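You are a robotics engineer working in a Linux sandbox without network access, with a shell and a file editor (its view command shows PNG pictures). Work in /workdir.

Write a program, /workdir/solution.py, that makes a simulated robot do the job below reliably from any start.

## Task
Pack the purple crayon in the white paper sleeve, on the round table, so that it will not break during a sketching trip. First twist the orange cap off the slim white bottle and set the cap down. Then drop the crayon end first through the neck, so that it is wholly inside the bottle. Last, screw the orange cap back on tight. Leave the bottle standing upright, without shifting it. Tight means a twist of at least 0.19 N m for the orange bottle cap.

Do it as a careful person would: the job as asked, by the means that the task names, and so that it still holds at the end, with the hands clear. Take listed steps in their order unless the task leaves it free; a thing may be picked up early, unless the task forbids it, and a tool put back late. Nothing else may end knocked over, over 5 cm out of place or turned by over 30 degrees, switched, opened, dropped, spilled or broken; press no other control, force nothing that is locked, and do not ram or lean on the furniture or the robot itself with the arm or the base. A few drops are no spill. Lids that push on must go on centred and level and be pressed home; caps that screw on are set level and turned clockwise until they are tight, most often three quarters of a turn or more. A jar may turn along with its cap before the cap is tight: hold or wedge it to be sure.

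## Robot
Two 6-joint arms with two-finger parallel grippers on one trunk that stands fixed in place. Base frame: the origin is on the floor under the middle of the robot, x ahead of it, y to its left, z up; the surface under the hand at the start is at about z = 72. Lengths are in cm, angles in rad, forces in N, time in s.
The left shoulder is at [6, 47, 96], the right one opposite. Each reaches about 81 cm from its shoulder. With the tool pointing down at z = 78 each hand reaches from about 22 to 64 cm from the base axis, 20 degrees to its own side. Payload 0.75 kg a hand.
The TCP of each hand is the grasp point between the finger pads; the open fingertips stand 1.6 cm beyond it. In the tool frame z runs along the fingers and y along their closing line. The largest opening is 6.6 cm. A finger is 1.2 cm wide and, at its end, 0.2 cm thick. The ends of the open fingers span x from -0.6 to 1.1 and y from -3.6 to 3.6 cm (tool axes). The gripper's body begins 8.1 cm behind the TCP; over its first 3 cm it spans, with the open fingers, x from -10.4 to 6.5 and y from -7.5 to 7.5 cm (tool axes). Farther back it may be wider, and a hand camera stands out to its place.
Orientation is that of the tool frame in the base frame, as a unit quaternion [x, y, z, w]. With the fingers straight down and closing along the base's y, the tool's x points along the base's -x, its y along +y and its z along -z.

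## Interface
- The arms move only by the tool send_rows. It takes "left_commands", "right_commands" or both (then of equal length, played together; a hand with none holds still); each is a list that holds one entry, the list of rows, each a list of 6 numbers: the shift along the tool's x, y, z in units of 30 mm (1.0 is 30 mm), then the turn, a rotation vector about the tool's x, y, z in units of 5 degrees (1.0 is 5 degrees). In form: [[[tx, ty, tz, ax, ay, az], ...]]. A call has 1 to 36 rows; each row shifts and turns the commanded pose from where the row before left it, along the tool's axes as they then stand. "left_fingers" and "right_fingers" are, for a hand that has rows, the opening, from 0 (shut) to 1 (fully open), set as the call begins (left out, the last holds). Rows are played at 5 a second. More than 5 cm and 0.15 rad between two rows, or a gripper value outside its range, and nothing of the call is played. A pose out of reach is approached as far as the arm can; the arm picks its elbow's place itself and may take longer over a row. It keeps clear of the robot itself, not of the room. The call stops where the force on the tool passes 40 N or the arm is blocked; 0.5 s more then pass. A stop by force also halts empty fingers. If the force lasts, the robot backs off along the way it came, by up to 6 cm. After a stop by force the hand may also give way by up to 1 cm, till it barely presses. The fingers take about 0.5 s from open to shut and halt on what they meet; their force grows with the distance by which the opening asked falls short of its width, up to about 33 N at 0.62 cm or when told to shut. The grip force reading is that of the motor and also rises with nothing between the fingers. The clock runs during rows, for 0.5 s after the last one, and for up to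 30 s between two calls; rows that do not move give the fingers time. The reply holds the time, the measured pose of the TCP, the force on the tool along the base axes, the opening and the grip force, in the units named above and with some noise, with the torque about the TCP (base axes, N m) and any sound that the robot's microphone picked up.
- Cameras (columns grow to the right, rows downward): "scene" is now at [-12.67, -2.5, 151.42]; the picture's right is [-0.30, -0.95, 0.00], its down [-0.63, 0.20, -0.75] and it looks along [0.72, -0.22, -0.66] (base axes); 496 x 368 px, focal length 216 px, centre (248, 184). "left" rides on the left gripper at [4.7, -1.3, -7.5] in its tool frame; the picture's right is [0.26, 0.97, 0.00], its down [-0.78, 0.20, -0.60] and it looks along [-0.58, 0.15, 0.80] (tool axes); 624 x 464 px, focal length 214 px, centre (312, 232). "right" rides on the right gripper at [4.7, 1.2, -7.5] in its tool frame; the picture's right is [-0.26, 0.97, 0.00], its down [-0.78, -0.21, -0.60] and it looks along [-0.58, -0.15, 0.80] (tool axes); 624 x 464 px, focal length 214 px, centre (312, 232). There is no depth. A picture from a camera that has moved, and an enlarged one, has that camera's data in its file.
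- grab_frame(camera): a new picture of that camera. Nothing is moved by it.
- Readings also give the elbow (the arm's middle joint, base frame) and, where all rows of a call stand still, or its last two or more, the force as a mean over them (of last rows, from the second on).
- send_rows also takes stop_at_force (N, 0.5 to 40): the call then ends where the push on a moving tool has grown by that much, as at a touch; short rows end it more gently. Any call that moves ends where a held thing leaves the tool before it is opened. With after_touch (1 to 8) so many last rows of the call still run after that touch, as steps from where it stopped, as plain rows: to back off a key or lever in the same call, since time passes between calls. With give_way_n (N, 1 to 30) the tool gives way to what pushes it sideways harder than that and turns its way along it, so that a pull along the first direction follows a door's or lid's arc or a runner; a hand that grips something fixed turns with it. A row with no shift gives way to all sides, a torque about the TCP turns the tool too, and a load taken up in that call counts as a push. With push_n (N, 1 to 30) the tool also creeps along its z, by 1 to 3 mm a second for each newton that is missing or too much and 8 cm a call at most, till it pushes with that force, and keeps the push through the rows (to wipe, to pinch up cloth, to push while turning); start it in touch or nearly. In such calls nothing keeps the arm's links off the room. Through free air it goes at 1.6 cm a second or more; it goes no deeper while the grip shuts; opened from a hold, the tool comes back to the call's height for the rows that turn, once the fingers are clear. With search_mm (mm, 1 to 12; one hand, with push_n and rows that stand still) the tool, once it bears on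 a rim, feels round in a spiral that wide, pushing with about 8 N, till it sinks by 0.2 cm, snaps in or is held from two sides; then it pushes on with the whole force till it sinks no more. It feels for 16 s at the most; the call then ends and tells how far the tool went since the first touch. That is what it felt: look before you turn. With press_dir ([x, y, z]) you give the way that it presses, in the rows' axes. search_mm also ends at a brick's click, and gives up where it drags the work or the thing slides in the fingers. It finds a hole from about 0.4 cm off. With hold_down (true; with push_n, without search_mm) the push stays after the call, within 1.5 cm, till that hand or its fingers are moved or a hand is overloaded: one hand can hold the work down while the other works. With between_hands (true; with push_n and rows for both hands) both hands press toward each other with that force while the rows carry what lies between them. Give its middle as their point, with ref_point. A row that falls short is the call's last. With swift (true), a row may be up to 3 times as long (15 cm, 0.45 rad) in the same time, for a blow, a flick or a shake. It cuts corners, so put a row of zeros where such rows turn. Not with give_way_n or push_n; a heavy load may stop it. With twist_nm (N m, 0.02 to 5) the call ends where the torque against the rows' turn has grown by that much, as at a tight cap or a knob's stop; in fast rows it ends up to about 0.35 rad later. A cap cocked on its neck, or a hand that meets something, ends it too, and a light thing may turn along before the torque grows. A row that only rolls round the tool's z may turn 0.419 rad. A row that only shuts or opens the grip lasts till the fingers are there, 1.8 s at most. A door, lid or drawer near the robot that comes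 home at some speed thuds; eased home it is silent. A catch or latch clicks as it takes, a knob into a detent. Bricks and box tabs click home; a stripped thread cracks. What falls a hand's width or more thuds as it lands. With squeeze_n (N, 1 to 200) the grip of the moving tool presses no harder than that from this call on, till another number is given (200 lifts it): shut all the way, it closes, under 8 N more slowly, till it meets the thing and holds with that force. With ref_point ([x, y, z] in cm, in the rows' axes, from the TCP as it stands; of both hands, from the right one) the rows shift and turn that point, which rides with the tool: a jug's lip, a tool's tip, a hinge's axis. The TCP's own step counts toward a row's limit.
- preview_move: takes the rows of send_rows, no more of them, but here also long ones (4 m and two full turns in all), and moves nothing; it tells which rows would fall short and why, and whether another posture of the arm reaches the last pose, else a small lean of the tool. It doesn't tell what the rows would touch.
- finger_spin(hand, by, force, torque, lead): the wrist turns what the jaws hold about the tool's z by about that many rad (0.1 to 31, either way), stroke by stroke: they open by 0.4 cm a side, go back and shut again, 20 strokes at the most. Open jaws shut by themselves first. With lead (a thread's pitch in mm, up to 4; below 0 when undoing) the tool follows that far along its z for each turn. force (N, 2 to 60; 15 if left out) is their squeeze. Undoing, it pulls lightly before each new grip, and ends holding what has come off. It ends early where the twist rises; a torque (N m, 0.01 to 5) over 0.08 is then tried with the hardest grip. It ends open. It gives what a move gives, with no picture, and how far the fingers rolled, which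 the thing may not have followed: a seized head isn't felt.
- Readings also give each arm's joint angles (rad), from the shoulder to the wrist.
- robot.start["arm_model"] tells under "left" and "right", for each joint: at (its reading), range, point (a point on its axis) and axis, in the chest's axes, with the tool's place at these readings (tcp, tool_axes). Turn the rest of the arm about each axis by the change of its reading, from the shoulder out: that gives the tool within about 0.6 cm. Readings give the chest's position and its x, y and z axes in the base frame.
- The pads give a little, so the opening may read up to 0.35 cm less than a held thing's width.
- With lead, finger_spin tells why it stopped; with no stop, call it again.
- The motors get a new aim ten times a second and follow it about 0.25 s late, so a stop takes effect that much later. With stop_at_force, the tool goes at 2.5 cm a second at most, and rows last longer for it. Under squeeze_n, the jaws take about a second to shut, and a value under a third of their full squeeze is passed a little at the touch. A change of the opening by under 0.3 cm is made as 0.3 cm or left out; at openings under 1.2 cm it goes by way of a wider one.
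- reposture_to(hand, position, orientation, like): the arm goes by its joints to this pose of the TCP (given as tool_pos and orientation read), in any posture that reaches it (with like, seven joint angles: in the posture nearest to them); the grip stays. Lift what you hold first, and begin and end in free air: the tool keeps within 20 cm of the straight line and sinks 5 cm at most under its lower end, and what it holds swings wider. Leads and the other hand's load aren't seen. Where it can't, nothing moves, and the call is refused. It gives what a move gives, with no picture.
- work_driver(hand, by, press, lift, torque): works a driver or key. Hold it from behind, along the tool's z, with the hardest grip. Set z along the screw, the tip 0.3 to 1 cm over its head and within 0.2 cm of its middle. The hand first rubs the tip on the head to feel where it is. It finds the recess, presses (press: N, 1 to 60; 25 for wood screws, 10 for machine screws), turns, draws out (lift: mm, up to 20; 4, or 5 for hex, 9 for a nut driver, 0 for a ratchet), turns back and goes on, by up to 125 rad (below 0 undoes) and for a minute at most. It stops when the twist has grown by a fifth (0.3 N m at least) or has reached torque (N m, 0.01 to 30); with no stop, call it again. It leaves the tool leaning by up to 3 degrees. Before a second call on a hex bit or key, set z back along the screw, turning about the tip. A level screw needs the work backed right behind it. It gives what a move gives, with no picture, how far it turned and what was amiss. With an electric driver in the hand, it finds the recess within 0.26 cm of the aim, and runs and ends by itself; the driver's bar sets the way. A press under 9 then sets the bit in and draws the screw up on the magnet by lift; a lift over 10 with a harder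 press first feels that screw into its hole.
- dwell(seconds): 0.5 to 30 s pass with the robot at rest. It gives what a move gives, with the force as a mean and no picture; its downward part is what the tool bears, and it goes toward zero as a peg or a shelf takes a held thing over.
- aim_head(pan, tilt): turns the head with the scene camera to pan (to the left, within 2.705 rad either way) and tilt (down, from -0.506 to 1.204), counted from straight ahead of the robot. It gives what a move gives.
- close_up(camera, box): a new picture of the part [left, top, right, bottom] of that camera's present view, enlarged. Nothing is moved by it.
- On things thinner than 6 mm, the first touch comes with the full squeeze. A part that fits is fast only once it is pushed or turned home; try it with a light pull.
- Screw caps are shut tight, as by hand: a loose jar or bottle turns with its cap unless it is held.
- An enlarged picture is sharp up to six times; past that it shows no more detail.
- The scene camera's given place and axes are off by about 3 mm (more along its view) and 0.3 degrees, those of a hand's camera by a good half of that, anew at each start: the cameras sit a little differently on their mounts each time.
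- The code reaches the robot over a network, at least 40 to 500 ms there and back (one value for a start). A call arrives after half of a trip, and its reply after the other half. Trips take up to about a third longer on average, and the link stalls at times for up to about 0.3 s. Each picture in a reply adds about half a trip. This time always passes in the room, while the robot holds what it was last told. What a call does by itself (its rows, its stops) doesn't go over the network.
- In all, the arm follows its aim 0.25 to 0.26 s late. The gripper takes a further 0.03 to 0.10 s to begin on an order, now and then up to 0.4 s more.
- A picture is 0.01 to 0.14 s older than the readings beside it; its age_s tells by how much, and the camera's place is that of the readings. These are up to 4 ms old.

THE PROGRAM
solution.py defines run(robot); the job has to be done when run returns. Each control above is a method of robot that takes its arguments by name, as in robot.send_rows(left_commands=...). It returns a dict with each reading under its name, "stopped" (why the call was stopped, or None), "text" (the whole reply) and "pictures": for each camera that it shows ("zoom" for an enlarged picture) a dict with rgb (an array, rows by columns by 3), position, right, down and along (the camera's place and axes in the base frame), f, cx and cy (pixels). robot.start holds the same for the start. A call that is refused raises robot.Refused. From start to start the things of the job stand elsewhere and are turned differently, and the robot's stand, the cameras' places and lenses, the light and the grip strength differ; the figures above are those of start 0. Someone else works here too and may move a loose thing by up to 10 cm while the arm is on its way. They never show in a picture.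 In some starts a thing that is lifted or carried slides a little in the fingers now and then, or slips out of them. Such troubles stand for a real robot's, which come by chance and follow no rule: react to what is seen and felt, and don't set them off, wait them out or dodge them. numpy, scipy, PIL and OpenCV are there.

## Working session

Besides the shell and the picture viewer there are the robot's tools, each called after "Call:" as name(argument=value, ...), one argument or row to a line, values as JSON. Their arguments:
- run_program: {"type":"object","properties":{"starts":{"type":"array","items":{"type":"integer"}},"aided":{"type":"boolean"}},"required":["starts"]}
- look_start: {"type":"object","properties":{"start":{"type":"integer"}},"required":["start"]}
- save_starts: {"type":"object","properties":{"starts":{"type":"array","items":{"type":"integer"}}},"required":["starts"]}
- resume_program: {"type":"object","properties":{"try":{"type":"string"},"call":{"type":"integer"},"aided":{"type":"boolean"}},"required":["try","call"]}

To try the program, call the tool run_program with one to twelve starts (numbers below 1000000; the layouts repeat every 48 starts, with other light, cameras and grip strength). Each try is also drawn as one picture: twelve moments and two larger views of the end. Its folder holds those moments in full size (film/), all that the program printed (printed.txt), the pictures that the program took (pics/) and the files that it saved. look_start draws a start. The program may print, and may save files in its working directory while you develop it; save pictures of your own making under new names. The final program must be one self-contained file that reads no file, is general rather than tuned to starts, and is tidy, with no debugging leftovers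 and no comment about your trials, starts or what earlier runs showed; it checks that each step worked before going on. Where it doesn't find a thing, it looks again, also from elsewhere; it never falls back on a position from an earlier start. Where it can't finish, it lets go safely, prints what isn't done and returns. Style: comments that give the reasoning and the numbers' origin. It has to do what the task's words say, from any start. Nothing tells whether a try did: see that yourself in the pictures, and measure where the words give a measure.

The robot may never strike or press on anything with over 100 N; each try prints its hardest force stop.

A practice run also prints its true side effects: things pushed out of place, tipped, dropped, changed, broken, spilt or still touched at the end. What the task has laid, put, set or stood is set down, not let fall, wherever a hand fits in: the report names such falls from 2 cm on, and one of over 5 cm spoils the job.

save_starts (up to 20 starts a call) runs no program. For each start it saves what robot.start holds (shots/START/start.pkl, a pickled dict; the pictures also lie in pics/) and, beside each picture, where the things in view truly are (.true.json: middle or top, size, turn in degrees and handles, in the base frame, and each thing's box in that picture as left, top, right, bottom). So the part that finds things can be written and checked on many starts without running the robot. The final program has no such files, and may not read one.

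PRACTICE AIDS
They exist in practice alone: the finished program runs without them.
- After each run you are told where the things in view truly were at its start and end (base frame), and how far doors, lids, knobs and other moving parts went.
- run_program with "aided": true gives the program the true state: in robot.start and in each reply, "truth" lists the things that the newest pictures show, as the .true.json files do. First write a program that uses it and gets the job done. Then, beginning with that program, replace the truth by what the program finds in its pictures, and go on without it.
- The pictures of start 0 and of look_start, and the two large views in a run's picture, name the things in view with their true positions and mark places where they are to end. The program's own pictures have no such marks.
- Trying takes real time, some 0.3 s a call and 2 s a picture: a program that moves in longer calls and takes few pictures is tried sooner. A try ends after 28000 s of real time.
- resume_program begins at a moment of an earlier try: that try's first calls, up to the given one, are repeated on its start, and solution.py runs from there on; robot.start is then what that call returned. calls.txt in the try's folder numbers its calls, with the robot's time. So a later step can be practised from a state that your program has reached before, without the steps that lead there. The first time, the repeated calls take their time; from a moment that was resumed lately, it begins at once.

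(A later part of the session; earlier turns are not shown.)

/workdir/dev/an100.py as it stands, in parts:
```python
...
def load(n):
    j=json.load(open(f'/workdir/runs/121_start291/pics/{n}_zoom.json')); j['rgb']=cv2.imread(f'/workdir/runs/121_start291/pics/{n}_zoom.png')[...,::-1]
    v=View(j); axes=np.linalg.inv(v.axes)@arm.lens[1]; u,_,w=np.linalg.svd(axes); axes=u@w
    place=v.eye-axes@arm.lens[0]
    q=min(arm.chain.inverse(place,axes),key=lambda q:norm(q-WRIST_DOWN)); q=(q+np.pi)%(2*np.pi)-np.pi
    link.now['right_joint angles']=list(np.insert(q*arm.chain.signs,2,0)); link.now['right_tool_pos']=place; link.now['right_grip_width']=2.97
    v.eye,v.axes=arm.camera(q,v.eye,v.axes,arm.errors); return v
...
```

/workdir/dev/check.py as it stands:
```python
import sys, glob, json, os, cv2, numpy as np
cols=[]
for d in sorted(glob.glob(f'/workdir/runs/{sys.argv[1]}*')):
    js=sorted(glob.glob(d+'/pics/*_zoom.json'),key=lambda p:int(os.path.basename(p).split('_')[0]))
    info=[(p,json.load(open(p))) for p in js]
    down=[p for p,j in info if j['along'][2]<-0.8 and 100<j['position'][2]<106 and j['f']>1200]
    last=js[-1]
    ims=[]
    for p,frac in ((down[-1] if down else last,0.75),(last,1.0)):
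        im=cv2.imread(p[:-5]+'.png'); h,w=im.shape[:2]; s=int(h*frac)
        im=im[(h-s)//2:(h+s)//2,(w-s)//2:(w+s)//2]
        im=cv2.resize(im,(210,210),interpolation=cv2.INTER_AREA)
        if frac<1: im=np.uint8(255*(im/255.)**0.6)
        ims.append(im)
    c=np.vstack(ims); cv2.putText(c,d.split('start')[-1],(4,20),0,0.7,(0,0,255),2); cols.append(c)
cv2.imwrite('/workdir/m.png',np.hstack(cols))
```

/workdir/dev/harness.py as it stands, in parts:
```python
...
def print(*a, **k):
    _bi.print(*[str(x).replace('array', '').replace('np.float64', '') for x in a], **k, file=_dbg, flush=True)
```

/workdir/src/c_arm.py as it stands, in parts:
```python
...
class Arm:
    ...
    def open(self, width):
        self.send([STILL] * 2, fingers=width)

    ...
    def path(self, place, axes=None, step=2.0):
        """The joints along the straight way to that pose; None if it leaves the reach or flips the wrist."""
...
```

View /workdir/m.png

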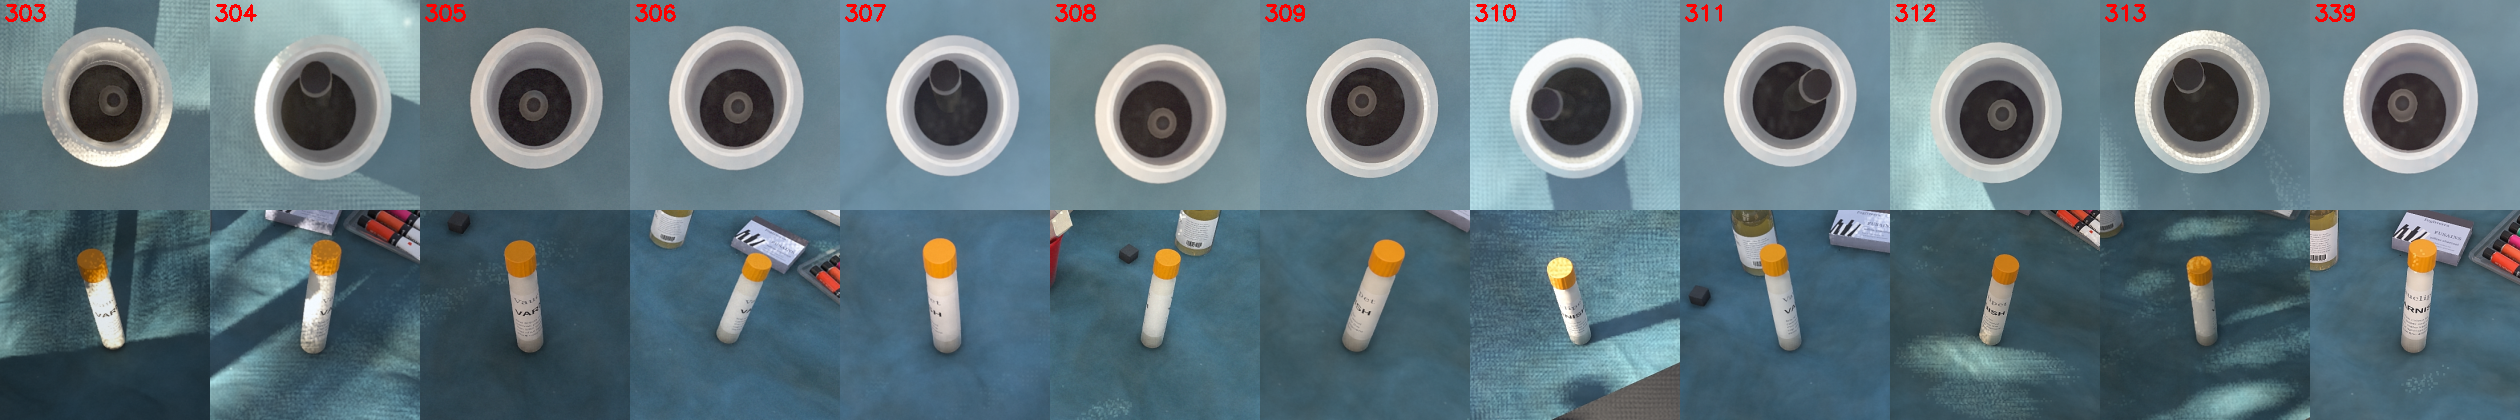

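```bash
cd /workdir && python - <<'E'
import cv2,numpy as np,glob,os,json
rows=[]
for st in (305,309,310,339):
    d=f'runs/127_start{st}/pics/'
    sc=sorted(glob.glob(d+'*_scene.png'))
    ims=[]
    for p in sc[:6]:
        im=cv2.imread(p); j=json.load(open(p[:-4]+'.json'))
        A=np.array([j['right'],j['down'],j['along']]); l=A@(np.array([46,-5,72])-j['position']); u,v=int(j['cx']+j['f']*l[0]/l[2]),int(j['cy']+j['f']*l[1]/l[2])
        im=cv2.resize(im[v-45:v+40,u-55:u+55],(330,255),interpolation=cv2.INTER_CUBIC); cv2.putText(im,f'{st} {os.path.basename(p)[:3]}',(5,20),0,0.7,(0,0,255),2); ims.append(im)
    while len(ims)<6: ims.append(0*ims[0])
    rows.append(np.hstack(ims))
d='runs/127_start305/pics/'; ims=[]
for n in ('111','113','126','128','152','154'):
    im=cv2.resize(cv2.imread(d+n+'_zoom.png'),(330,255),interpolation=cv2.INTER_AREA); cv2.putText(im,'305 '+n,(5,20),0,0.7,(0,0,255),2); ims.append(im)
rows.append(np.hstack(ims))
cv2.imwrite('m2.png',np.vstack(rows))
E
tail -75 runs/127_start307/calls.txt | tr '\n' ';'; ls runs/127_start307/pics | grep png | tail -12 | tr '\n' ' '
```

```text
146 212.9 s send_rows;147 215.2 s send_rows;148 216.2 s send_rows;149 219.2 s reposture_to;150 219.5 s close_up;151 221.5 s send_rows;152 221.8 s close_up;153 223.4 s send_rows;154 225.6 s send_rows;155 227.7 s send_rows;156 229.2 s reposture_to;157 230.3 s reposture_to;158 230.6 s close_up;159 232.9 s send_rows;160 234.7 s send_rows;161 234.9 s close_up;162 236.8 s send_rows;163 238.6 s send_rows;164 240.4 s send_rows;165 242.2 s send_rows;166 243.6 s send_rows;167 244.9 s send_rows;168 247.1 s send_rows;169 248.9 s send_rows;170 250.6 s send_rows;171 252.4 s send_rows;172 254.1 s send_rows;173 255.9 s send_rows;174 257.6 s send_rows;175 259.4 s send_rows;176 261.2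 s send_rows;177 262.9 s send_rows;178 264.7 s send_rows;179 266.5 s send_rows;180 268.2 s send_rows;181 269.9 s send_rows;182 271.7 s send_rows;183 273.4 s send_rows;184 274.8 s send_rows;185 276.1 s send_rows;186 277.5 s send_rows;187 278.6 s send_rows;188 280.0 s send_rows;189 281.3 s send_rows;190 283.6 s send_rows;191 285.9 s reposture_to;192 287.6 s send_rows;193 288.7 s send_rows;194 290.1 s send_rows;195 292.3 s send_rows;196 294.6 s reposture_to;197 296.9 s reposture_to;198 297.2 s close_up;199 297.6 s close_up;200 300.2 s reposture_to;201 302.6 s reposture_to;202 302.8 s close_up;203 304.9 s send_rows;204 306.5 s send_rows;205 308.8 s send_rows;206 311.0 s send_rows;207 312.0 s send_rows;208 313.9 s send_rows;209 315.5 s send_rows;210 318.1 s send_rows;211 318.3 s close_up;212 319.9 s send_rows;213 321.1 s send_rows;214 322.4 s send_rows;215 323.8 s send_rows;216 326.1 s send_rows;217 327.5 s reposture_to;218 329.8 s reposture_to;219 332.0 s reposture_to;220 332.3 s close_up;166_scene.png 169_zoom.png 170_zoom.png 178_zoom.png 180_zoom.png 187_zoom.png 190_zoom.png 232_zoom.png 233_zoom.png 236_zoom.png 246_zoom.png 256_zoom.png 
```

View /workdir/m2.png

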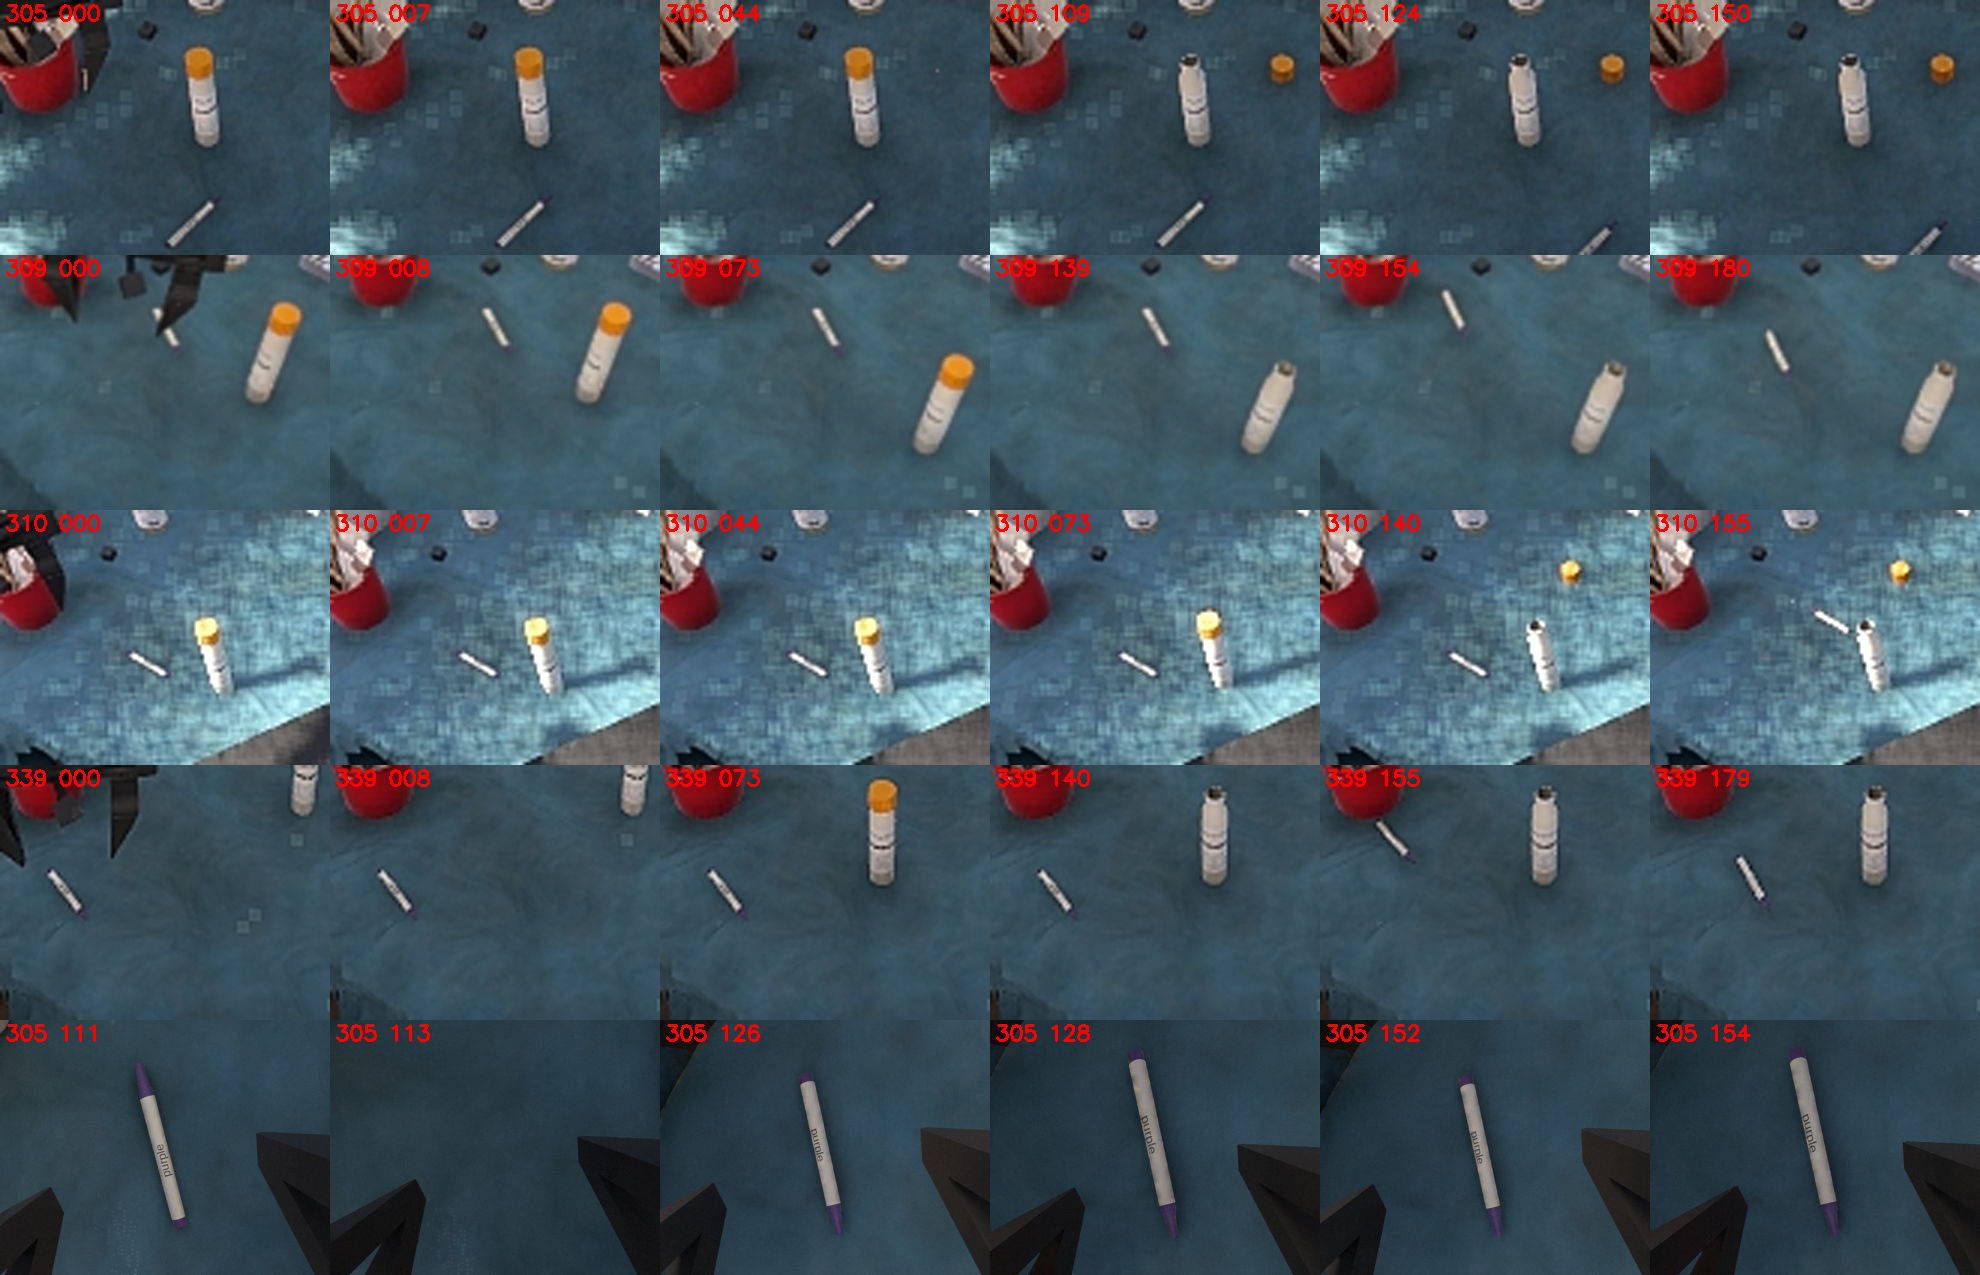

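```bash
cd /workdir && for s in 310 339; do echo $s; tail -70 runs/127_start$s/calls.txt | awk '{printf "%s:%.1f:%s ", $1, $2-p, substr($4,1,4); p=$2}'; echo; done; cat > solution.py <<'E'
import numpy as np
def run(robot):
    s = robot.start
    print("twist at the last tightening step", s["right_moment"][2], "grip", s["right_grip_width"], "left grip", s["left_grip_width"])
    out = []
    for i in range(26):
        r = robot.send_rows(right_commands=[[[0, 0, 0, 0, 0, -0.4]] + [[0.0] * 6] * 2])
        out.append(r["right_moment"][2])
    print("undoing", out)
E
```

```text
310
202:252.6:clos 203:1.6:send 204:1.6:send 205:1.6:send 206:1.5:send 207:2.1:send 208:1.1:send 209:2.0:send 210:1.6:send 211:1.5:send 212:1.6:send 213:1.6:send 214:1.6:send 215:1.6:send 216:1.5:send 217:1.6:send 218:1.6:send 219:1.5:send 220:1.6:send 221:1.6:send 222:1.5:send 223:1.6:send 224:1.6:send 225:1.1:send 226:1.2:send 227:1.2:send 228:1.2:send 229:1.2:send 230:1.2:send 231:1.0:send 232:1.1:send 233:1.6:send 234:2.2:send 235:2.3:repo 236:1.0:send 237:1.6:send 238:1.1:send 239:2.2:send 240:2.3:repo 241:2.2:repo 242:0.1:clos 243:0.1:clos 244:2.3:repo 245:2.2:repo 246:0.0:clos 247:1.9:send 248:2.1:send 249:2.0:send 250:0.8:send 251:1.7:send 252:1.6:send 253:2.4:send 254:1.6:send 255:1.7:send 256:0.1:clos 257:1.9:send 258:1.3:send 259:2.5:send 260:1.6:send 261:1.8:send 262:0.0:clos 263:1.5:send 264:1.3:send 265:1.4:send 266:1.1:send 267:2.0:send 268:1.2:repo 269:2.1:repo 270:2.1:repo 271:0.1:clos 
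339
216:358.7:repo 217:0.4:clos 218:2.7:send 219:1.8:send 220:0.4:clos 221:2.3:send 222:1.8:send 223:1.9:send 224:1.9:send 225:1.6:send 226:1.5:send 227:2.3:send 228:1.9:send 229:1.9:send 230:1.8:send 231:1.9:send 232:2.0:send 233:1.9:send 234:1.8:send 235:1.9:send 236:1.9:send 237:1.9:send 238:1.9:send 239:2.0:send 240:1.9:send 241:1.9:send 242:1.9:send 243:1.9:send 244:1.5:send 245:1.5:send 246:1.5:send 247:1.5:send 248:1.3:send 249:1.6:send 250:2.4:send 251:2.6:repo 252:1.3:send 253:1.5:send 254:2.4:send 255:2.3:send 256:2.4:repo 257:2.4:repo 258:0.4:clos 259:0.6:clos 260:2.6:repo 261:2.3:repo 262:0.4:clos 263:2.3:send 264:2.3:send 265:2.3:send 266:1.0:send 267:2.1:send 268:4.7:send 269:2.7:send 270:1.9:send 271:2.2:send 272:0.3:clos 273:2.4:send 274:1.7:send 275:2.5:send 276:1.8:send 277:0.5:clos 278:1.9:send 279:1.3:send 280:1.3:send 281:1.5:send 282:2.3:send 283:2.4:repo 284:2.4:repo 285:0.4:clos 
```

Call:
resume_program(
  try="127_start307",
  call=185,
  aided=true,
)

```text
start 307: the program ran to its end; ended at 311 s after 26 calls; force stops 0; side effects: varnish bottle is still touched; varnish bottle/cap is still touched; picture: runs/128_start307/film.png
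truly, at the start (base frame, cm): empty varnish bottle middle [36.3, -16.1, 79.5], turned 129.0 degrees; crayon middle [45.2, 4.0, 72.4], turned -52.0 degrees; orange bottle cap middle [36.3, -16.1, 86.6], turned 129.0 degrees; white bottle cap middle [33.5, -43.6, 73.1], turned -135.0 degrees; narrow white paintbrush middle [65.7, 7.6, 79.2], turned -157.0 degrees
truly, at the end (base frame, cm): empty varnish bottle middle [35.8, -16.3, 79.5], turned 136.0 degrees; crayon middle [44.7, -1.4, 72.4], turned -108.0 degrees; orange bottle cap middle [35.8, -16.3, 86.7], turned -50.0 degrees; white bottle cap middle [33.5, -43.6, 73.1], turned -135.0 degrees; narrow white paintbrush middle [65.7, 7.6, 79.2], turned -157.0 degrees; dark putty eraser middle [72.5, -6.4, 72.9]; wide white paintbrush middle [68.7, 7.6, 79.3], turned -138.0 degrees; red brush pot middle [66.7, 9.0, 77.0], turned -135.0 degrees; linseed oil bottle middle [76.3, -16.3, 79.1], turned -170.0 degrees; black round paintbrush middle [70.6, 4.9, 84.4], turned -153.0 degrees; fine round paintbrush middle [70.8, 6.0, 83.2], turned -130.0 degrees; brown round paintbrush middle [71.2, 6.4, 82.8], turned -130.0 degrees; tube cap middle [61.8, -49.0, 73.1], turned 130.0 degrees; capped round paintbrush middle [71.9, 6.4, 85.7], turned -147.0 degrees; paint tube middle [58.1, -52.1, 72.7], turned 130.0 degrees; tube cap middle [72.3, -39.3, 73.1], turned 131.0 degrees
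twist at the last tightening step 0.4 grip 2.97 left grip 2.58
undoing [0.01, -0.23, -0.24, -0.38, -0.42, -0.34, -0.37, -0.3, -0.22, -0.32, -0.18, -0.12, -0.09, -0.12, -0.1, -0.04, -0.05, -0.03, -0.01, -0.02, -0.03, -0.02, -0.02, -0.04, -0.01, -0.04]
```

```bash
cd /workdir && cp solution.py dev/twist_probe.py && cp old/solution_final6.py solution.py && md5sum solution.py
```

```text
df53b50399f796fc37337c8fdf5472a9  solution.py
```

```bash
cd /workdir && ls runs/128_start307 runs/128_start307/film runs/127_start307/film; sed -n 88,145p runs/127_start307/calls.txt | tr '\n' ';'; echo; echo; sed -n 88,145p runs/128_start307/calls.txt | tr '\n' ';'; echo; ls runs/127_start307/pics | grep png | tr '\n' ' '
```

```text
runs/127_start307/film:
00_0s.png
01_19s.png
02_36s.png
03_59s.png
04_81s.png
05_104s.png
06_131s.png
07_153s.png
08_192s.png
09_239s.png
10_281s.png
11_333s.png

runs/128_start307:
calls.txt
film
film.png
printed.txt
solution.py

runs/128_start307/film:
00_0s.png
01_17s.png
02_44s.png
03_63s.png
04_81s.png
05_104s.png
06_131s.png
07_156s.png
08_186s.png
09_221s.png
10_276s.png
11_311s.png
88 131.3 s close_up;89 131.6 s close_up;90 132.1 s close_up;91 132.5 s close_up;92 133.0 s close_up;93 133.5 s close_up;94 133.9 s close_up;95 134.3 s close_up;96 134.7 s grab_frame;97 138.0 s reposture_to;98 138.2 s close_up;99 140.6 s send_rows;100 140.9 s close_up;101 142.4 s send_rows;102 144.0 s send_rows;103 146.3 s send_rows;104 148.0 s send_rows;105 149.9 s send_rows;106 153.1 s send_rows;107 156.4 s send_rows;108 158.5 s reposture_to;109 160.6 s reposture_to;110 161.8 s reposture_to;111 163.7 s reposture_to;112 163.9 s close_up;113 166.8 s reposture_to;114 167.1 s close_up;115 169.3 s send_rows;116 169.6 s close_up;117 172.5 s reposture_to;118 172.7 s close_up;119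 176.0 s send_rows;120 176.2 s close_up;121 178.7 s send_rows;122 180.0 s send_rows;123 181.9 s reposture_to;124 183.0 s send_rows;125 184.2 s send_rows;126 185.6 s send_rows;127 187.9 s send_rows;128 189.8 s reposture_to;129 191.7 s reposture_to;130 191.9 s close_up;131 192.3 s close_up;132 195.3 s reposture_to;133 196.9 s send_rows;134 197.1 s close_up;135 200.0 s reposture_to;136 200.4 s close_up;137 200.8 s close_up;138 201.2 s close_up;139 201.6 s grab_frame;140 204.0 s reposture_to;141 206.4 s reposture_to;142 206.6 s close_up;143 207.0 s close_up;144 209.2 s send_rows;145 210.8 s send_rows;

88 131.3 s close_up;89 131.6 s close_up;90 132.1 s close_up;91 132.5 s close_up;92 133.0 s close_up;93 133.5 s close_up;94 133.9 s close_up;95 134.3 s close_up;96 134.7 s grab_frame;97 138.0 s reposture_to;98 138.2 s close_up;99 140.6 s send_rows;100 140.9 s close_up;101 142.4 s send_rows;102 144.0 s send_rows;103 146.3 s send_rows;104 148.0 s send_rows;105 149.9 s send_rows;106 153.1 s send_rows;107 156.4 s send_rows;108 158.3 s reposture_to;109 160.3 s reposture_to;110 161.5 s reposture_to;111 163.3 s reposture_to;112 163.6 s close_up;113 166.5 s reposture_to;114 166.7 s close_up;115 169.0 s send_rows;116 169.2 s close_up;117 172.2 s reposture_to;118 172.4 s close_up;119 175.8 s send_rows;120 176.0 s close_up;121 178.5 s send_rows;122 179.8 s send_rows;123 181.7 s reposture_to;124 182.8 s send_rows;125 184.1 s send_rows;126 185.5 s send_rows;127 187.9 s send_rows;128 189.8 s reposture_to;129 191.7 s reposture_to;130 191.9 s close_up;131 192.3 s close_up;132 195.3 s reposture_to;133 196.8 s send_rows;134 197.1 s close_up;135 200.0 s reposture_to;136 200.3 s close_up;137 200.7 s close_up;138 201.2 s close_up;139 201.6 s grab_frame;140 204.0 s reposture_to;141 206.3 s reposture_to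;142 206.6 s close_up;143 207.0 s close_up;144 209.2 s send_rows;145 210.7 s send_rows;
000_left.png 000_right.png 000_scene.png 005_zoom.png 006_zoom.png 007_zoom.png 008_zoom.png 009_scene.png 011_zoom.png 013_zoom.png 016_zoom.png 018_zoom.png 021_zoom.png 023_zoom.png 027_zoom.png 029_zoom.png 032_zoom.png 034_zoom.png 037_zoom.png 039_zoom.png 041_zoom.png 045_zoom.png 046_zoom.png 047_scene.png 050_zoom.png 058_zoom.png 061_zoom.png 107_zoom.png 108_zoom.png 109_zoom.png 110_zoom.png 111_zoom.png 112_zoom.png 113_zoom.png 114_zoom.png 115_zoom.png 116_scene.png 118_zoom.png 120_zoom.png 136_zoom.png 138_zoom.png 140_zoom.png 143_zoom.png 145_zoom.png 157_zoom.png 158_zoom.png 161_zoom.png 163_zoom.png 164_zoom.png 165_zoom.png 166_scene.png 169_zoom.png 170_zoom.png 178_zoom.png 180_zoom.png 187_zoom.png 190_zoom.png 232_zoom.png 233_zoom.png 236_zoom.png 246_zoom.png 256_zoom.png 
```

View /workdir/runs/128_start307/film.png

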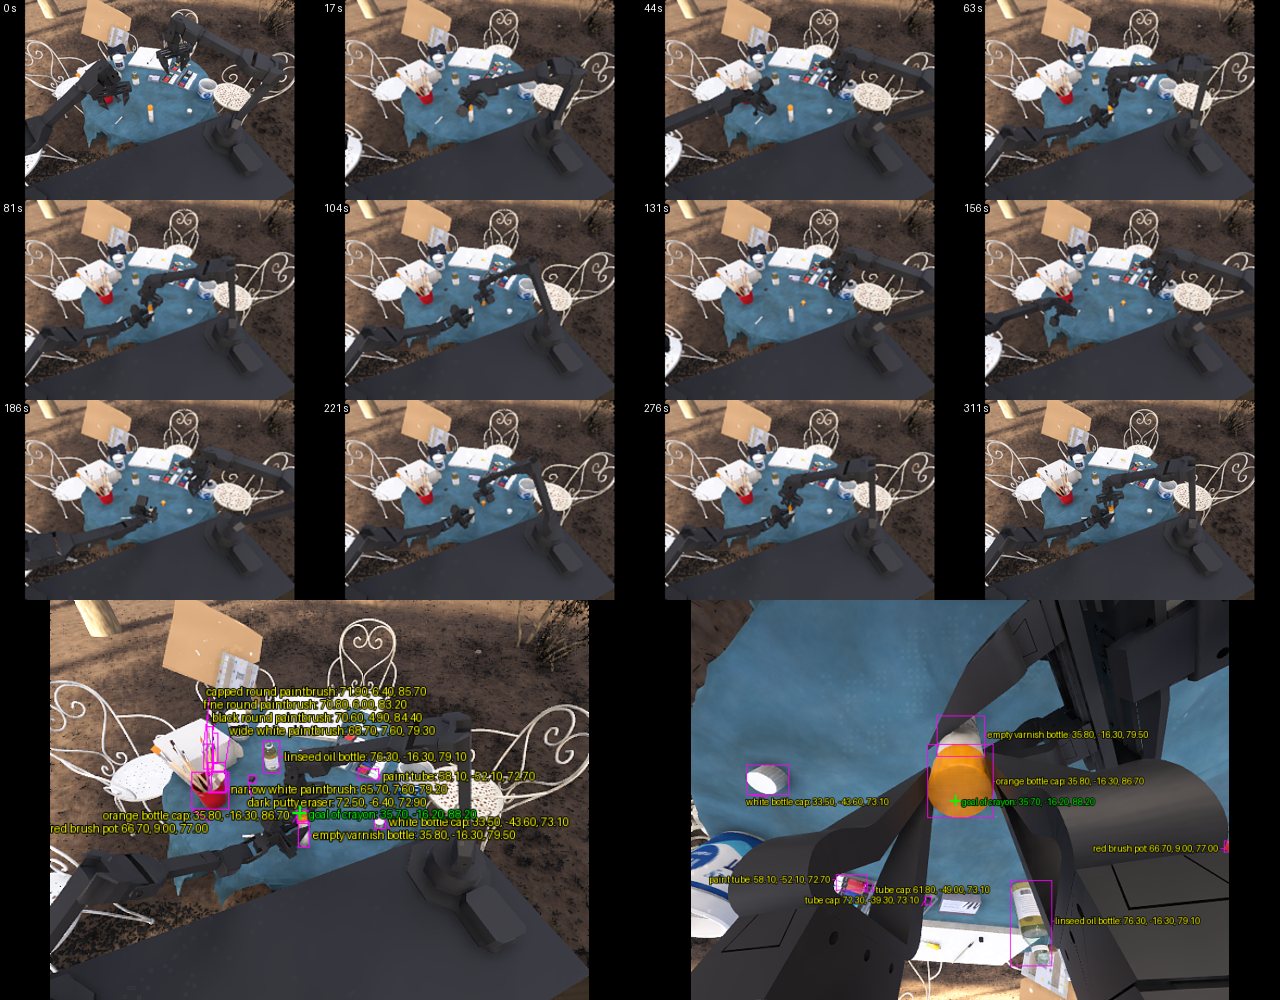

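Call:
run_program(
  starts=[314,315,316,317,318,319,320,321,323,324,325,326],
)

```text
start 314: the program ran to its end; ended at 378 s after 253 calls; force stops 0; side effects: none; picture: runs/129_start314/film.png
truly, at the start (base frame, cm): empty varnish bottle middle [50.2, -17.0, 79.5], turned 134.0 degrees; crayon middle [36.4, -11.0, 72.4], turned 130.0 degrees; orange bottle cap middle [50.2, -17.0, 86.6], turned 134.0 degrees; narrow white paintbrush middle [62.2, 4.0, 79.2], turned -157.0 degrees; wide orange flat paintbrush middle [65.4, 11.1, 83.9], turned -107.0 degrees; black round paintbrush middle [67.0, 1.4, 84.4], turned -153.0 degrees; capped round paintbrush middle [68.4, 2.9, 85.7], turned -147.0 degrees; wide white paintbrush middle [65.2, 4.1, 79.3], turned -138.0 degrees; dark flat paintbrush middle [66.9, 9.7, 83.5], turned -115.0 degrees; fine round paintbrush middle [67.3, 2.5, 83.2], turned -130.0 degrees
truly, at the end (base frame, cm): empty varnish bottle middle [50.3, -16.9, 79.5], turned 134.0 degrees; crayon middle [50.6, -16.9, 77.0], turned 15.0 degrees; white bottle cap middle [30.0, -47.1, 73.1], turned -135.0 degrees; orange bottle cap middle [50.3, -16.9, 86.6], turned -118.0 degrees; water tub middle [39.7, -66.0, 78.2], turned -153.0 degrees
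truly, parts that move: charcoal box tray slides from 0 (shut) to 82 (open) mm: 0 at the start, 0 to 0 on the way, 0 at the end
Done.

start 315: the program ran to its end; ended at 350 s after 257 calls; force stops 0; side effects: none; picture: runs/129_start315/film.png
truly, at the start (base frame, cm): empty varnish bottle middle [49.4, -19.2, 79.5], turned -1.0 degrees; crayon middle [52.5, 5.3, 72.4], turned -77.0 degrees; orange bottle cap middle [49.4, -19.2, 86.6], turned -1.0 degrees; white bottle cap middle [30.0, -40.0, 73.1], turned -135.0 degrees; narrow white paintbrush middle [62.2, 11.1, 79.2], turned -157.0 degrees; water tub middle [39.7, -59.0, 78.2], turned -153.0 degrees; black round paintbrush middle [67.0, 8.5, 84.4], turned -153.0 degrees
truly, at the end (base frame, cm): empty varnish bottle middle [49.6, -19.0, 79.5], turned 0.0 degrees; crayon middle [49.4, -19.3, 77.0], turned 44.0 degrees; white bottle cap middle [30.0, -40.0, 73.1], turned -135.0 degrees; orange bottle cap middle [49.6, -19.0, 86.6], turned 107.0 degrees; water tub middle [39.7, -59.0, 78.2], turned -153.0 degrees; paint tube middle [54.6, -48.5, 72.7], turned 130.0 degrees
truly, parts that move: charcoal box tray slides from 0 (shut) to 82 (open) mm: 0 at the start, 0 to 0 on the way, 0 at the end
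Done.

start 316: the program ran to its end; ended at 311 s after 198 calls; force stops 0; side effects: none; picture: runs/129_start316/film.png
truly, at the start (base frame, cm): empty varnish bottle middle [34.9, -19.3, 79.5], turned -38.0 degrees; crayon middle [31.7, -5.0, 72.4], turned 64.0 degrees; orange bottle cap middle [34.9, -19.3, 86.6], turned -38.0 degrees; white bottle cap middle [30.0, -40.0, 73.1], turned -135.0 degrees; water tub middle [39.7, -59.0, 78.2], turned -153.0 degrees; narrow white paintbrush middle [62.2, 11.1, 79.2], turned -157.0 degrees; black round paintbrush middle [67.0, 8.5, 84.4], turned -153.0 degrees
truly, at the end (base frame, cm): empty varnish bottle middle [35.1, -19.5, 79.5], turned -39.0 degrees; crayon middle [35.0, -19.5, 77.0], turned 9.0 degrees; orange bottle cap middle [35.1, -19.5, 86.6], turned 63.0 degrees; white bottle cap middle [30.0, -40.0, 73.1], turned -135.0 degrees; water tub middle [39.7, -59.0, 78.2], turned -153.0 degrees
truly, parts that move: charcoal box tray slides from 0 (shut) to 82 (open) mm: 0 at the start, 0 to 0 on the way, 0 at the end
Done.

start 317: the program ran to its end; ended at 298 s after 199 calls; force stops 0; side effects: none; picture: runs/129_start317/film.png
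truly, at the start (base frame, cm): empty varnish bottle middle [34.2, -18.0, 79.5], turned 67.0 degrees; crayon middle [28.9, -3.2, 72.4], turned 75.0 degrees; orange bottle cap middle [34.2, -18.0, 86.6], turned 67.0 degrees; white bottle cap middle [26.4, -43.6, 73.1], turned -135.0 degrees; narrow white paintbrush middle [58.6, 7.6, 79.2], turned -157.0 degrees; black round paintbrush middle [63.5, 4.9, 84.4], turned -153.0 degrees; capped round paintbrush middle [64.9, 6.4, 85.7], turned -147.0 degrees; wide white paintbrush middle [61.6, 7.6, 79.3], turned -138.0 degrees; fine round paintbrush middle [63.8, 6.0, 83.2], turned -130.0 degrees; wide orange flat paintbrush middle [61.9, 14.6, 83.9], turned -107.0 degrees; water tub middle [36.2, -62.5, 78.2], turned -153.0 degrees; brown round paintbrush middle [64.2, 6.4, 82.8], turned -130.0 degrees; dark flat paintbrush middle [63.4, 13.2, 83.5], turned -115.0 degrees; orange round paintbrush middle [65.0, 8.5, 84.0], turned -142.0 degrees; small dark flat paintbrush middle [62.9, 12.4, 81.7], turned -114.0 degrees; medium flat paintbrush middle [63.7, 11.4, 82.1], turned -99.0 degrees
truly, at the end (base frame, cm): empty varnish bottle middle [34.0, -18.2, 79.5], turned 67.0 degrees; crayon middle [33.9, -18.4, 77.0], turned -35.0 degrees; orange bottle cap middle [34.0, -18.2, 86.6], turned -179.0 degrees; white bottle cap middle [26.4, -43.6, 73.1], turned -135.0 degrees; water tub middle [36.2, -62.5, 78.2], turned -153.0 degrees; paint tube middle [51.1, -52.1, 72.7], turned 130.0 degrees
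truly, parts that move: charcoal box tray slides from 0 (shut) to 82 (open) mm: 0 at the start, 0 to 0 on the way, 0 at the end
Done.

start 318: the program ran to its end; ended at 322 s after 238 calls; force stops 0; side effects: none; picture: runs/129_start318/film.png
truly, at the start (base frame, cm): empty varnish bottle middle [61.1, -18.5, 79.5], turned 114.0 degrees; crayon middle [42.9, 10.1, 72.4], turned -142.0 degrees; orange bottle cap middle [61.1, -18.5, 86.6], turned 114.0 degrees; white bottle cap middle [33.5, -43.6, 73.1], turned -135.0 degrees
truly, at the end (base frame, cm): empty varnish bottle middle [61.1, -18.6, 79.5], turned 115.0 degrees; crayon middle [61.1, -18.2, 77.0], turned -100.0 degrees; white bottle cap middle [33.5, -43.6, 73.1], turned -135.0 degrees; water tub middle [43.3, -62.5, 78.2], turned -153.0 degrees; orange bottle cap middle [61.1, -18.6, 86.6], turned -149.0 degrees
truly, parts that move: charcoal box tray slides from 0 (shut) to 82 (open) mm: 0 at the start, 0 to 0 on the way, 0 at the end
Done.

start 319: the program ran to its end; ended at 348 s after 261 calls; force stops 0; side effects: none; picture: runs/129_start319/film.png
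truly, at the start (base frame, cm): empty varnish bottle middle [52.4, -3.6, 79.5], turned -50.0 degrees; crayon middle [30.6, 8.4, 72.4], turned 43.0 degrees; orange bottle cap middle [52.4, -3.6, 86.6], turned -50.0 degrees; white bottle cap middle [30.0, -40.0, 73.1], turned -135.0 degrees
truly, at the end (base frame, cm): empty varnish bottle middle [52.7, -3.4, 79.5], turned -40.0 degrees; crayon middle [52.2, -4.1, 77.0], turned -165.0 degrees; white bottle cap middle [30.0, -40.0, 73.1], turned -135.0 degrees; water tub middle [39.8, -59.0, 78.2], turned -153.0 degrees; paint tube middle [54.6, -48.5, 72.7], turned 130.0 degrees
truly, parts that move: charcoal box tray slides from 0 (shut) to 82 (open) mm: 0 at the start, 0 to 0 on the way, 0 at the end
pack: the crayon is not where it was
Done.

start 320: the program ran to its end; ended at 413 s after 248 calls; force stops 0; side effects: none; picture: runs/129_start320/film.png
truly, at the start (base frame, cm): empty varnish bottle middle [44.1, -3.5, 79.5], turned 144.0 degrees; crayon middle [37.6, -6.8, 72.4], turned -48.0 degrees; orange bottle cap middle [44.1, -3.5, 86.6], turned 144.0 degrees; white bottle cap middle [30.0, -40.0, 73.1], turned -135.0 degrees; narrow white paintbrush middle [62.2, 11.1, 79.2], turned -157.0 degrees; wide orange flat paintbrush middle [65.4, 18.1, 83.9], turned -107.0 degrees; black round paintbrush middle [67.0, 8.5, 84.4], turned -153.0 degrees
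truly, at the end (base frame, cm): empty varnish bottle middle [44.3, -3.2, 79.5], turned 142.0 degrees; crayon middle [44.3, -3.3, 77.0], turned 76.0 degrees; white bottle cap middle [30.0, -40.0, 73.1], turned -135.0 degrees; water tub middle [39.7, -59.0, 78.2], turned -153.0 degrees; orange bottle cap middle [44.3, -3.2, 86.6], turned -110.0 degrees; paint tube middle [54.6, -48.5, 72.7], turned 130.0 degrees
Done.

start 321: the program ran to its end; ended at 335 s after 247 calls; force stops 0; side effects: none; picture: runs/129_start321/film.png
truly, at the start (base frame, cm): empty varnish bottle middle [50.4, -1.1, 79.5], turned -101.0 degrees; crayon middle [40.5, 9.3, 72.4], turned -130.0 degrees; orange bottle cap middle [50.4, -1.1, 86.6], turned -101.0 degrees; narrow white paintbrush middle [62.2, 11.1, 79.2], turned -157.0 degrees; wide orange flat paintbrush middle [65.4, 18.1, 83.9], turned -107.0 degrees; dark flat paintbrush middle [66.9, 16.8, 83.5], turned -115.0 degrees; black round paintbrush middle [67.0, 8.5, 84.4], turned -153.0 degrees; capped round paintbrush middle [68.4, 10.0, 85.7], turned -147.0 degrees; small dark flat paintbrush middle [66.5, 16.0, 81.7], turned -114.0 degrees; wide white paintbrush middle [65.2, 11.2, 79.3], turned -138.0 degrees; white bottle cap middle [30.0, -40.0, 73.1], turned -135.0 degrees; fine round paintbrush middle [67.3, 9.6, 83.2], turned -130.0 degrees; medium flat paintbrush middle [67.2, 14.9, 82.1], turned -99.0 degrees; orange round paintbrush middle [68.5, 12.0, 84.0], turned -142.0 degrees; red brush pot middle [63.2, 12.6, 77.0], turned -135.0 degrees
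truly, at the end (base frame, cm): empty varnish bottle middle [50.6, -0.9, 79.5], turned -104.0 degrees; crayon middle [50.4, -1.0, 77.0], turned 43.0 degrees; white bottle cap middle [30.0, -40.0, 73.1], turned -135.0 degrees; water tub middle [39.7, -59.0, 78.2], turned -153.0 degrees; paint tube middle [54.6, -48.5, 72.7], turned 130.0 degrees
Done.

start 323: the program ran to its end; ended at 359 s after 258 calls; force stops 0; side effects: none; picture: runs/129_start323/film.png
truly, at the start (base frame, cm): empty varnish bottle middle [54.7, -8.8, 79.5], turned 115.0 degrees; crayon middle [47.6, -0.1, 72.4], turned -110.0 degrees; orange bottle cap middle [54.7, -8.8, 86.6], turned 115.0 degrees; narrow white paintbrush middle [62.2, 11.1, 79.2], turned -157.0 degrees; wide orange flat paintbrush middle [65.4, 18.1, 83.9], turned -107.0 degrees; black round paintbrush middle [67.0, 8.5, 84.4], turned -153.0 degrees; capped round paintbrush middle [68.4, 10.0, 85.7], turned -147.0 degrees; wide white paintbrush middle [65.2, 11.2, 79.3], turned -138.0 degrees; fine round paintbrush middle [67.3, 9.6, 83.2], turned -130.0 degrees; white bottle cap middle [30.0, -40.0, 73.1], turned -135.0 degrees
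truly, at the end (base frame, cm): empty varnish bottle middle [54.8, -8.7, 79.5], turned 119.0 degrees; crayon middle [54.9, -8.7, 77.0], turned -168.0 degrees; white bottle cap middle [30.0, -40.0, 73.1], turned -135.0 degrees; water tub middle [39.7, -59.0, 78.2], turned -153.0 degrees
truly, parts that move: charcoal box tray slides from 0 (shut) to 82 (open) mm: 0 at the start, 0 to 0 on the way, 0 at the end
pack: the crayon is not where it was
Done.

start 324: the program ran to its end; ended at 360 s after 258 calls; force stops 0; side effects: none; picture: runs/129_start324/film.png
truly, at the start (base frame, cm): empty varnish bottle middle [49.8, -16.5, 79.5], turned 169.0 degrees; crayon middle [52.4, -6.1, 72.4], turned -169.0 degrees; orange bottle cap middle [49.8, -16.5, 86.6], turned 169.0 degrees; white bottle cap middle [30.0, -40.0, 73.1], turned -135.0 degrees; narrow white paintbrush middle [62.2, 11.1, 79.2], turned -157.0 degrees; black round paintbrush middle [67.0, 8.5, 84.4], turned -153.0 degrees; wide orange flat paintbrush middle [65.4, 18.2, 83.9], turned -107.0 degrees
truly, at the end (base frame, cm): empty varnish bottle middle [49.9, -16.5, 79.5], turned 159.0 degrees; crayon middle [49.9, -16.5, 77.0], turned 55.0 degrees; white bottle cap middle [30.0, -40.0, 73.1], turned -135.0 degrees; water tub middle [39.8, -59.0, 78.2], turned -153.0 degrees; orange bottle cap middle [49.9, -16.5, 86.6], turned -102.0 degrees; paint tube middle [54.6, -48.5, 72.7], turned 130.0 degrees
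Done.

start 325: the program ran to its end; ended at 263 s after 201 calls; force stops 0; side effects: none; picture: runs/129_start325/film.png
truly, at the start (base frame, cm): empty varnish bottle middle [31.1, -20.8, 79.5], turned -96.0 degrees; crayon middle [36.1, 11.0, 72.4], turned 46.0 degrees; orange bottle cap middle [31.1, -20.8, 86.6], turned -96.0 degrees; narrow white paintbrush middle [58.6, 7.6, 79.2], turned -157.0 degrees; black round paintbrush middle [63.5, 4.9, 84.4], turned -153.0 degrees; capped round paintbrush middle [64.9, 6.4, 85.7], turned -147.0 degrees; wide white paintbrush middle [61.6, 7.6, 79.3], turned -138.0 degrees; fine round paintbrush middle [63.8, 6.0, 83.2], turned -130.0 degrees; wide orange flat paintbrush middle [61.9, 14.6, 83.9], turned -107.0 degrees; brown round paintbrush middle [64.2, 6.4, 82.8], turned -130.0 degrees; dark flat paintbrush middle [63.4, 13.2, 83.5], turned -115.0 degrees; orange round paintbrush middle [65.0, 8.5, 84.0], turned -142.0 degrees; small dark flat paintbrush middle [62.9, 12.4, 81.7], turned -114.0 degrees; medium flat paintbrush middle [63.7, 11.4, 82.1], turned -99.0 degrees; red brush pot middle [59.7, 9.0, 77.0], turned -135.0 degrees; white bottle cap middle [26.4, -43.6, 73.1], turned -135.0 degrees
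truly, at the end (base frame, cm): empty varnish bottle middle [31.3, -20.7, 79.5], turned -87.0 degrees; crayon middle [31.1, -20.8, 77.0], turned 44.0 degrees; orange bottle cap middle [31.3, -20.7, 86.6], turned 19.0 degrees; white bottle cap middle [26.4, -43.6, 73.1], turned -135.0 degrees; water tub middle [36.2, -62.5, 78.2], turned -153.0 degrees; paint tube middle [51.1, -52.1, 72.7], turned 130.0 degrees
Done.

start 326: the program ran to its end; ended at 364 s after 268 calls; force stops 0; side effects: none; picture: runs/129_start326/film.png
truly, at the start (base frame, cm): empty varnish bottle middle [59.6, -10.5, 79.5], turned -43.0 degrees; crayon middle [40.5, -10.4, 72.4], turned -153.0 degrees; orange bottle cap middle [59.6, -10.5, 86.6], turned -43.0 degrees
truly, at the end (base frame, cm): empty varnish bottle middle [59.6, -10.4, 79.5], turned -55.0 degrees; crayon middle [59.5, -10.4, 76.9], turned 108.0 degrees; white bottle cap middle [33.5, -43.6, 73.1], turned -135.0 degrees; water tub middle [43.3, -62.5, 78.2], turned -153.0 degrees
pack: the crayon is not where it was
Done.
```

```bash
cd /workdir && md5sum solution.py old/solution_final6.py runs/129_start326/solution.py runs/127_start303/solution.py && python dev/check.py 129 && python - <<'E'
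import cv2,numpy as np,glob,os,json
rows=[]
for st in (319,323,326):
    d=f'runs/129_start{st}/pics/'; ims=[]
    for p in sorted(glob.glob(d+'*_scene.png'))[1:7]:
        im=cv2.imread(p); j=json.load(open(p[:-4]+'.json'))
        A=np.array([j['right'],j['down'],j['along']]); l=A@(np.array([42,-2,72])-j['position']); u,v=int(j['cx']+j['f']*l[0]/l[2]),int(j['cy']+j['f']*l[1]/l[2])
        im=cv2.resize(im[v-50:v+45,u-62:u+62],(330,255),interpolation=cv2.INTER_CUBIC); cv2.putText(im,f'{st} {os.path.basename(p)[:3]}',(5,20),0,0.7,(0,0,255),2); ims.append(im)
    while len(ims)<6: ims.append(0*ims[0])
    rows.append(np.hstack(ims))
cv2.imwrite('m2.png',np.vstack(rows))
# how far the bottle was carried: time between first and last picture of it is not needed; count runs that looked at it after the last cap step
for d in sorted(glob.glob('runs/12[79]_start*')):
    calls=[l.split()[-1] for l in open(d+'/calls.txt')]
    print(d.split('start')[-1], 'tail calls after last long run of rows:', len(calls)-max(i for i in range(20,len(calls)) if all(c=='send_rows' for c in calls[i-20:i])), end='; ')
E
grep -n "open(\|pickle\|truth\|import " solution.py | grep -v "arm.open\|self.open\|def open"
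```

```text
df53b50399f796fc37337c8fdf5472a9  solution.py
df53b50399f796fc37337c8fdf5472a9  old/solution_final6.py
df53b50399f796fc37337c8fdf5472a9  runs/129_start326/solution.py
df53b50399f796fc37337c8fdf5472a9  runs/127_start303/solution.py
303 tail calls after last long run of rows: 9; 304 tail calls after last long run of rows: 36; 305 tail calls after last long run of rows: 9; 306 tail calls after last long run of rows: 42; 307 tail calls after last long run of rows: 30; 308 tail calls after last long run of rows: 32; 309 tail calls after last long run of rows: 36; 310 tail calls after last long run of rows: 37; 311 tail calls after last long run of rows: 31; 312 tail calls after last long run of rows: 31; 313 tail calls after last long run of rows: 43; 339 tail calls after last long run of rows: 35; 314 tail calls after last long run of rows: 41; 315 tail calls after last long run of rows: 30; 316 tail calls after last long run of rows: 9; 317 tail calls after last long run of rows: 9; 318 tail calls after last long run of rows: 30; 319 tail calls after last long run of rows: 37; 320 tail calls after last long run of rows: 36; 321 tail calls after last long run of rows: 34; 323 tail calls after last long run of rows: 34; 324 tail calls after last long run of rows: 40; 325 tail calls after last long run of rows: 9; 326 tail calls after last long run of rows: 35; 15:from collections import namedtuple
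16:from functools import cache
17:from itertools import product
19:import cv2
20:import numpy as np
21:from scipy.optimize import least_squares
22:from scipy.spatial import cKDTree
23:from scipy.spatial.distance import cdist
24:from scipy.spatial.transform import Rotation
```

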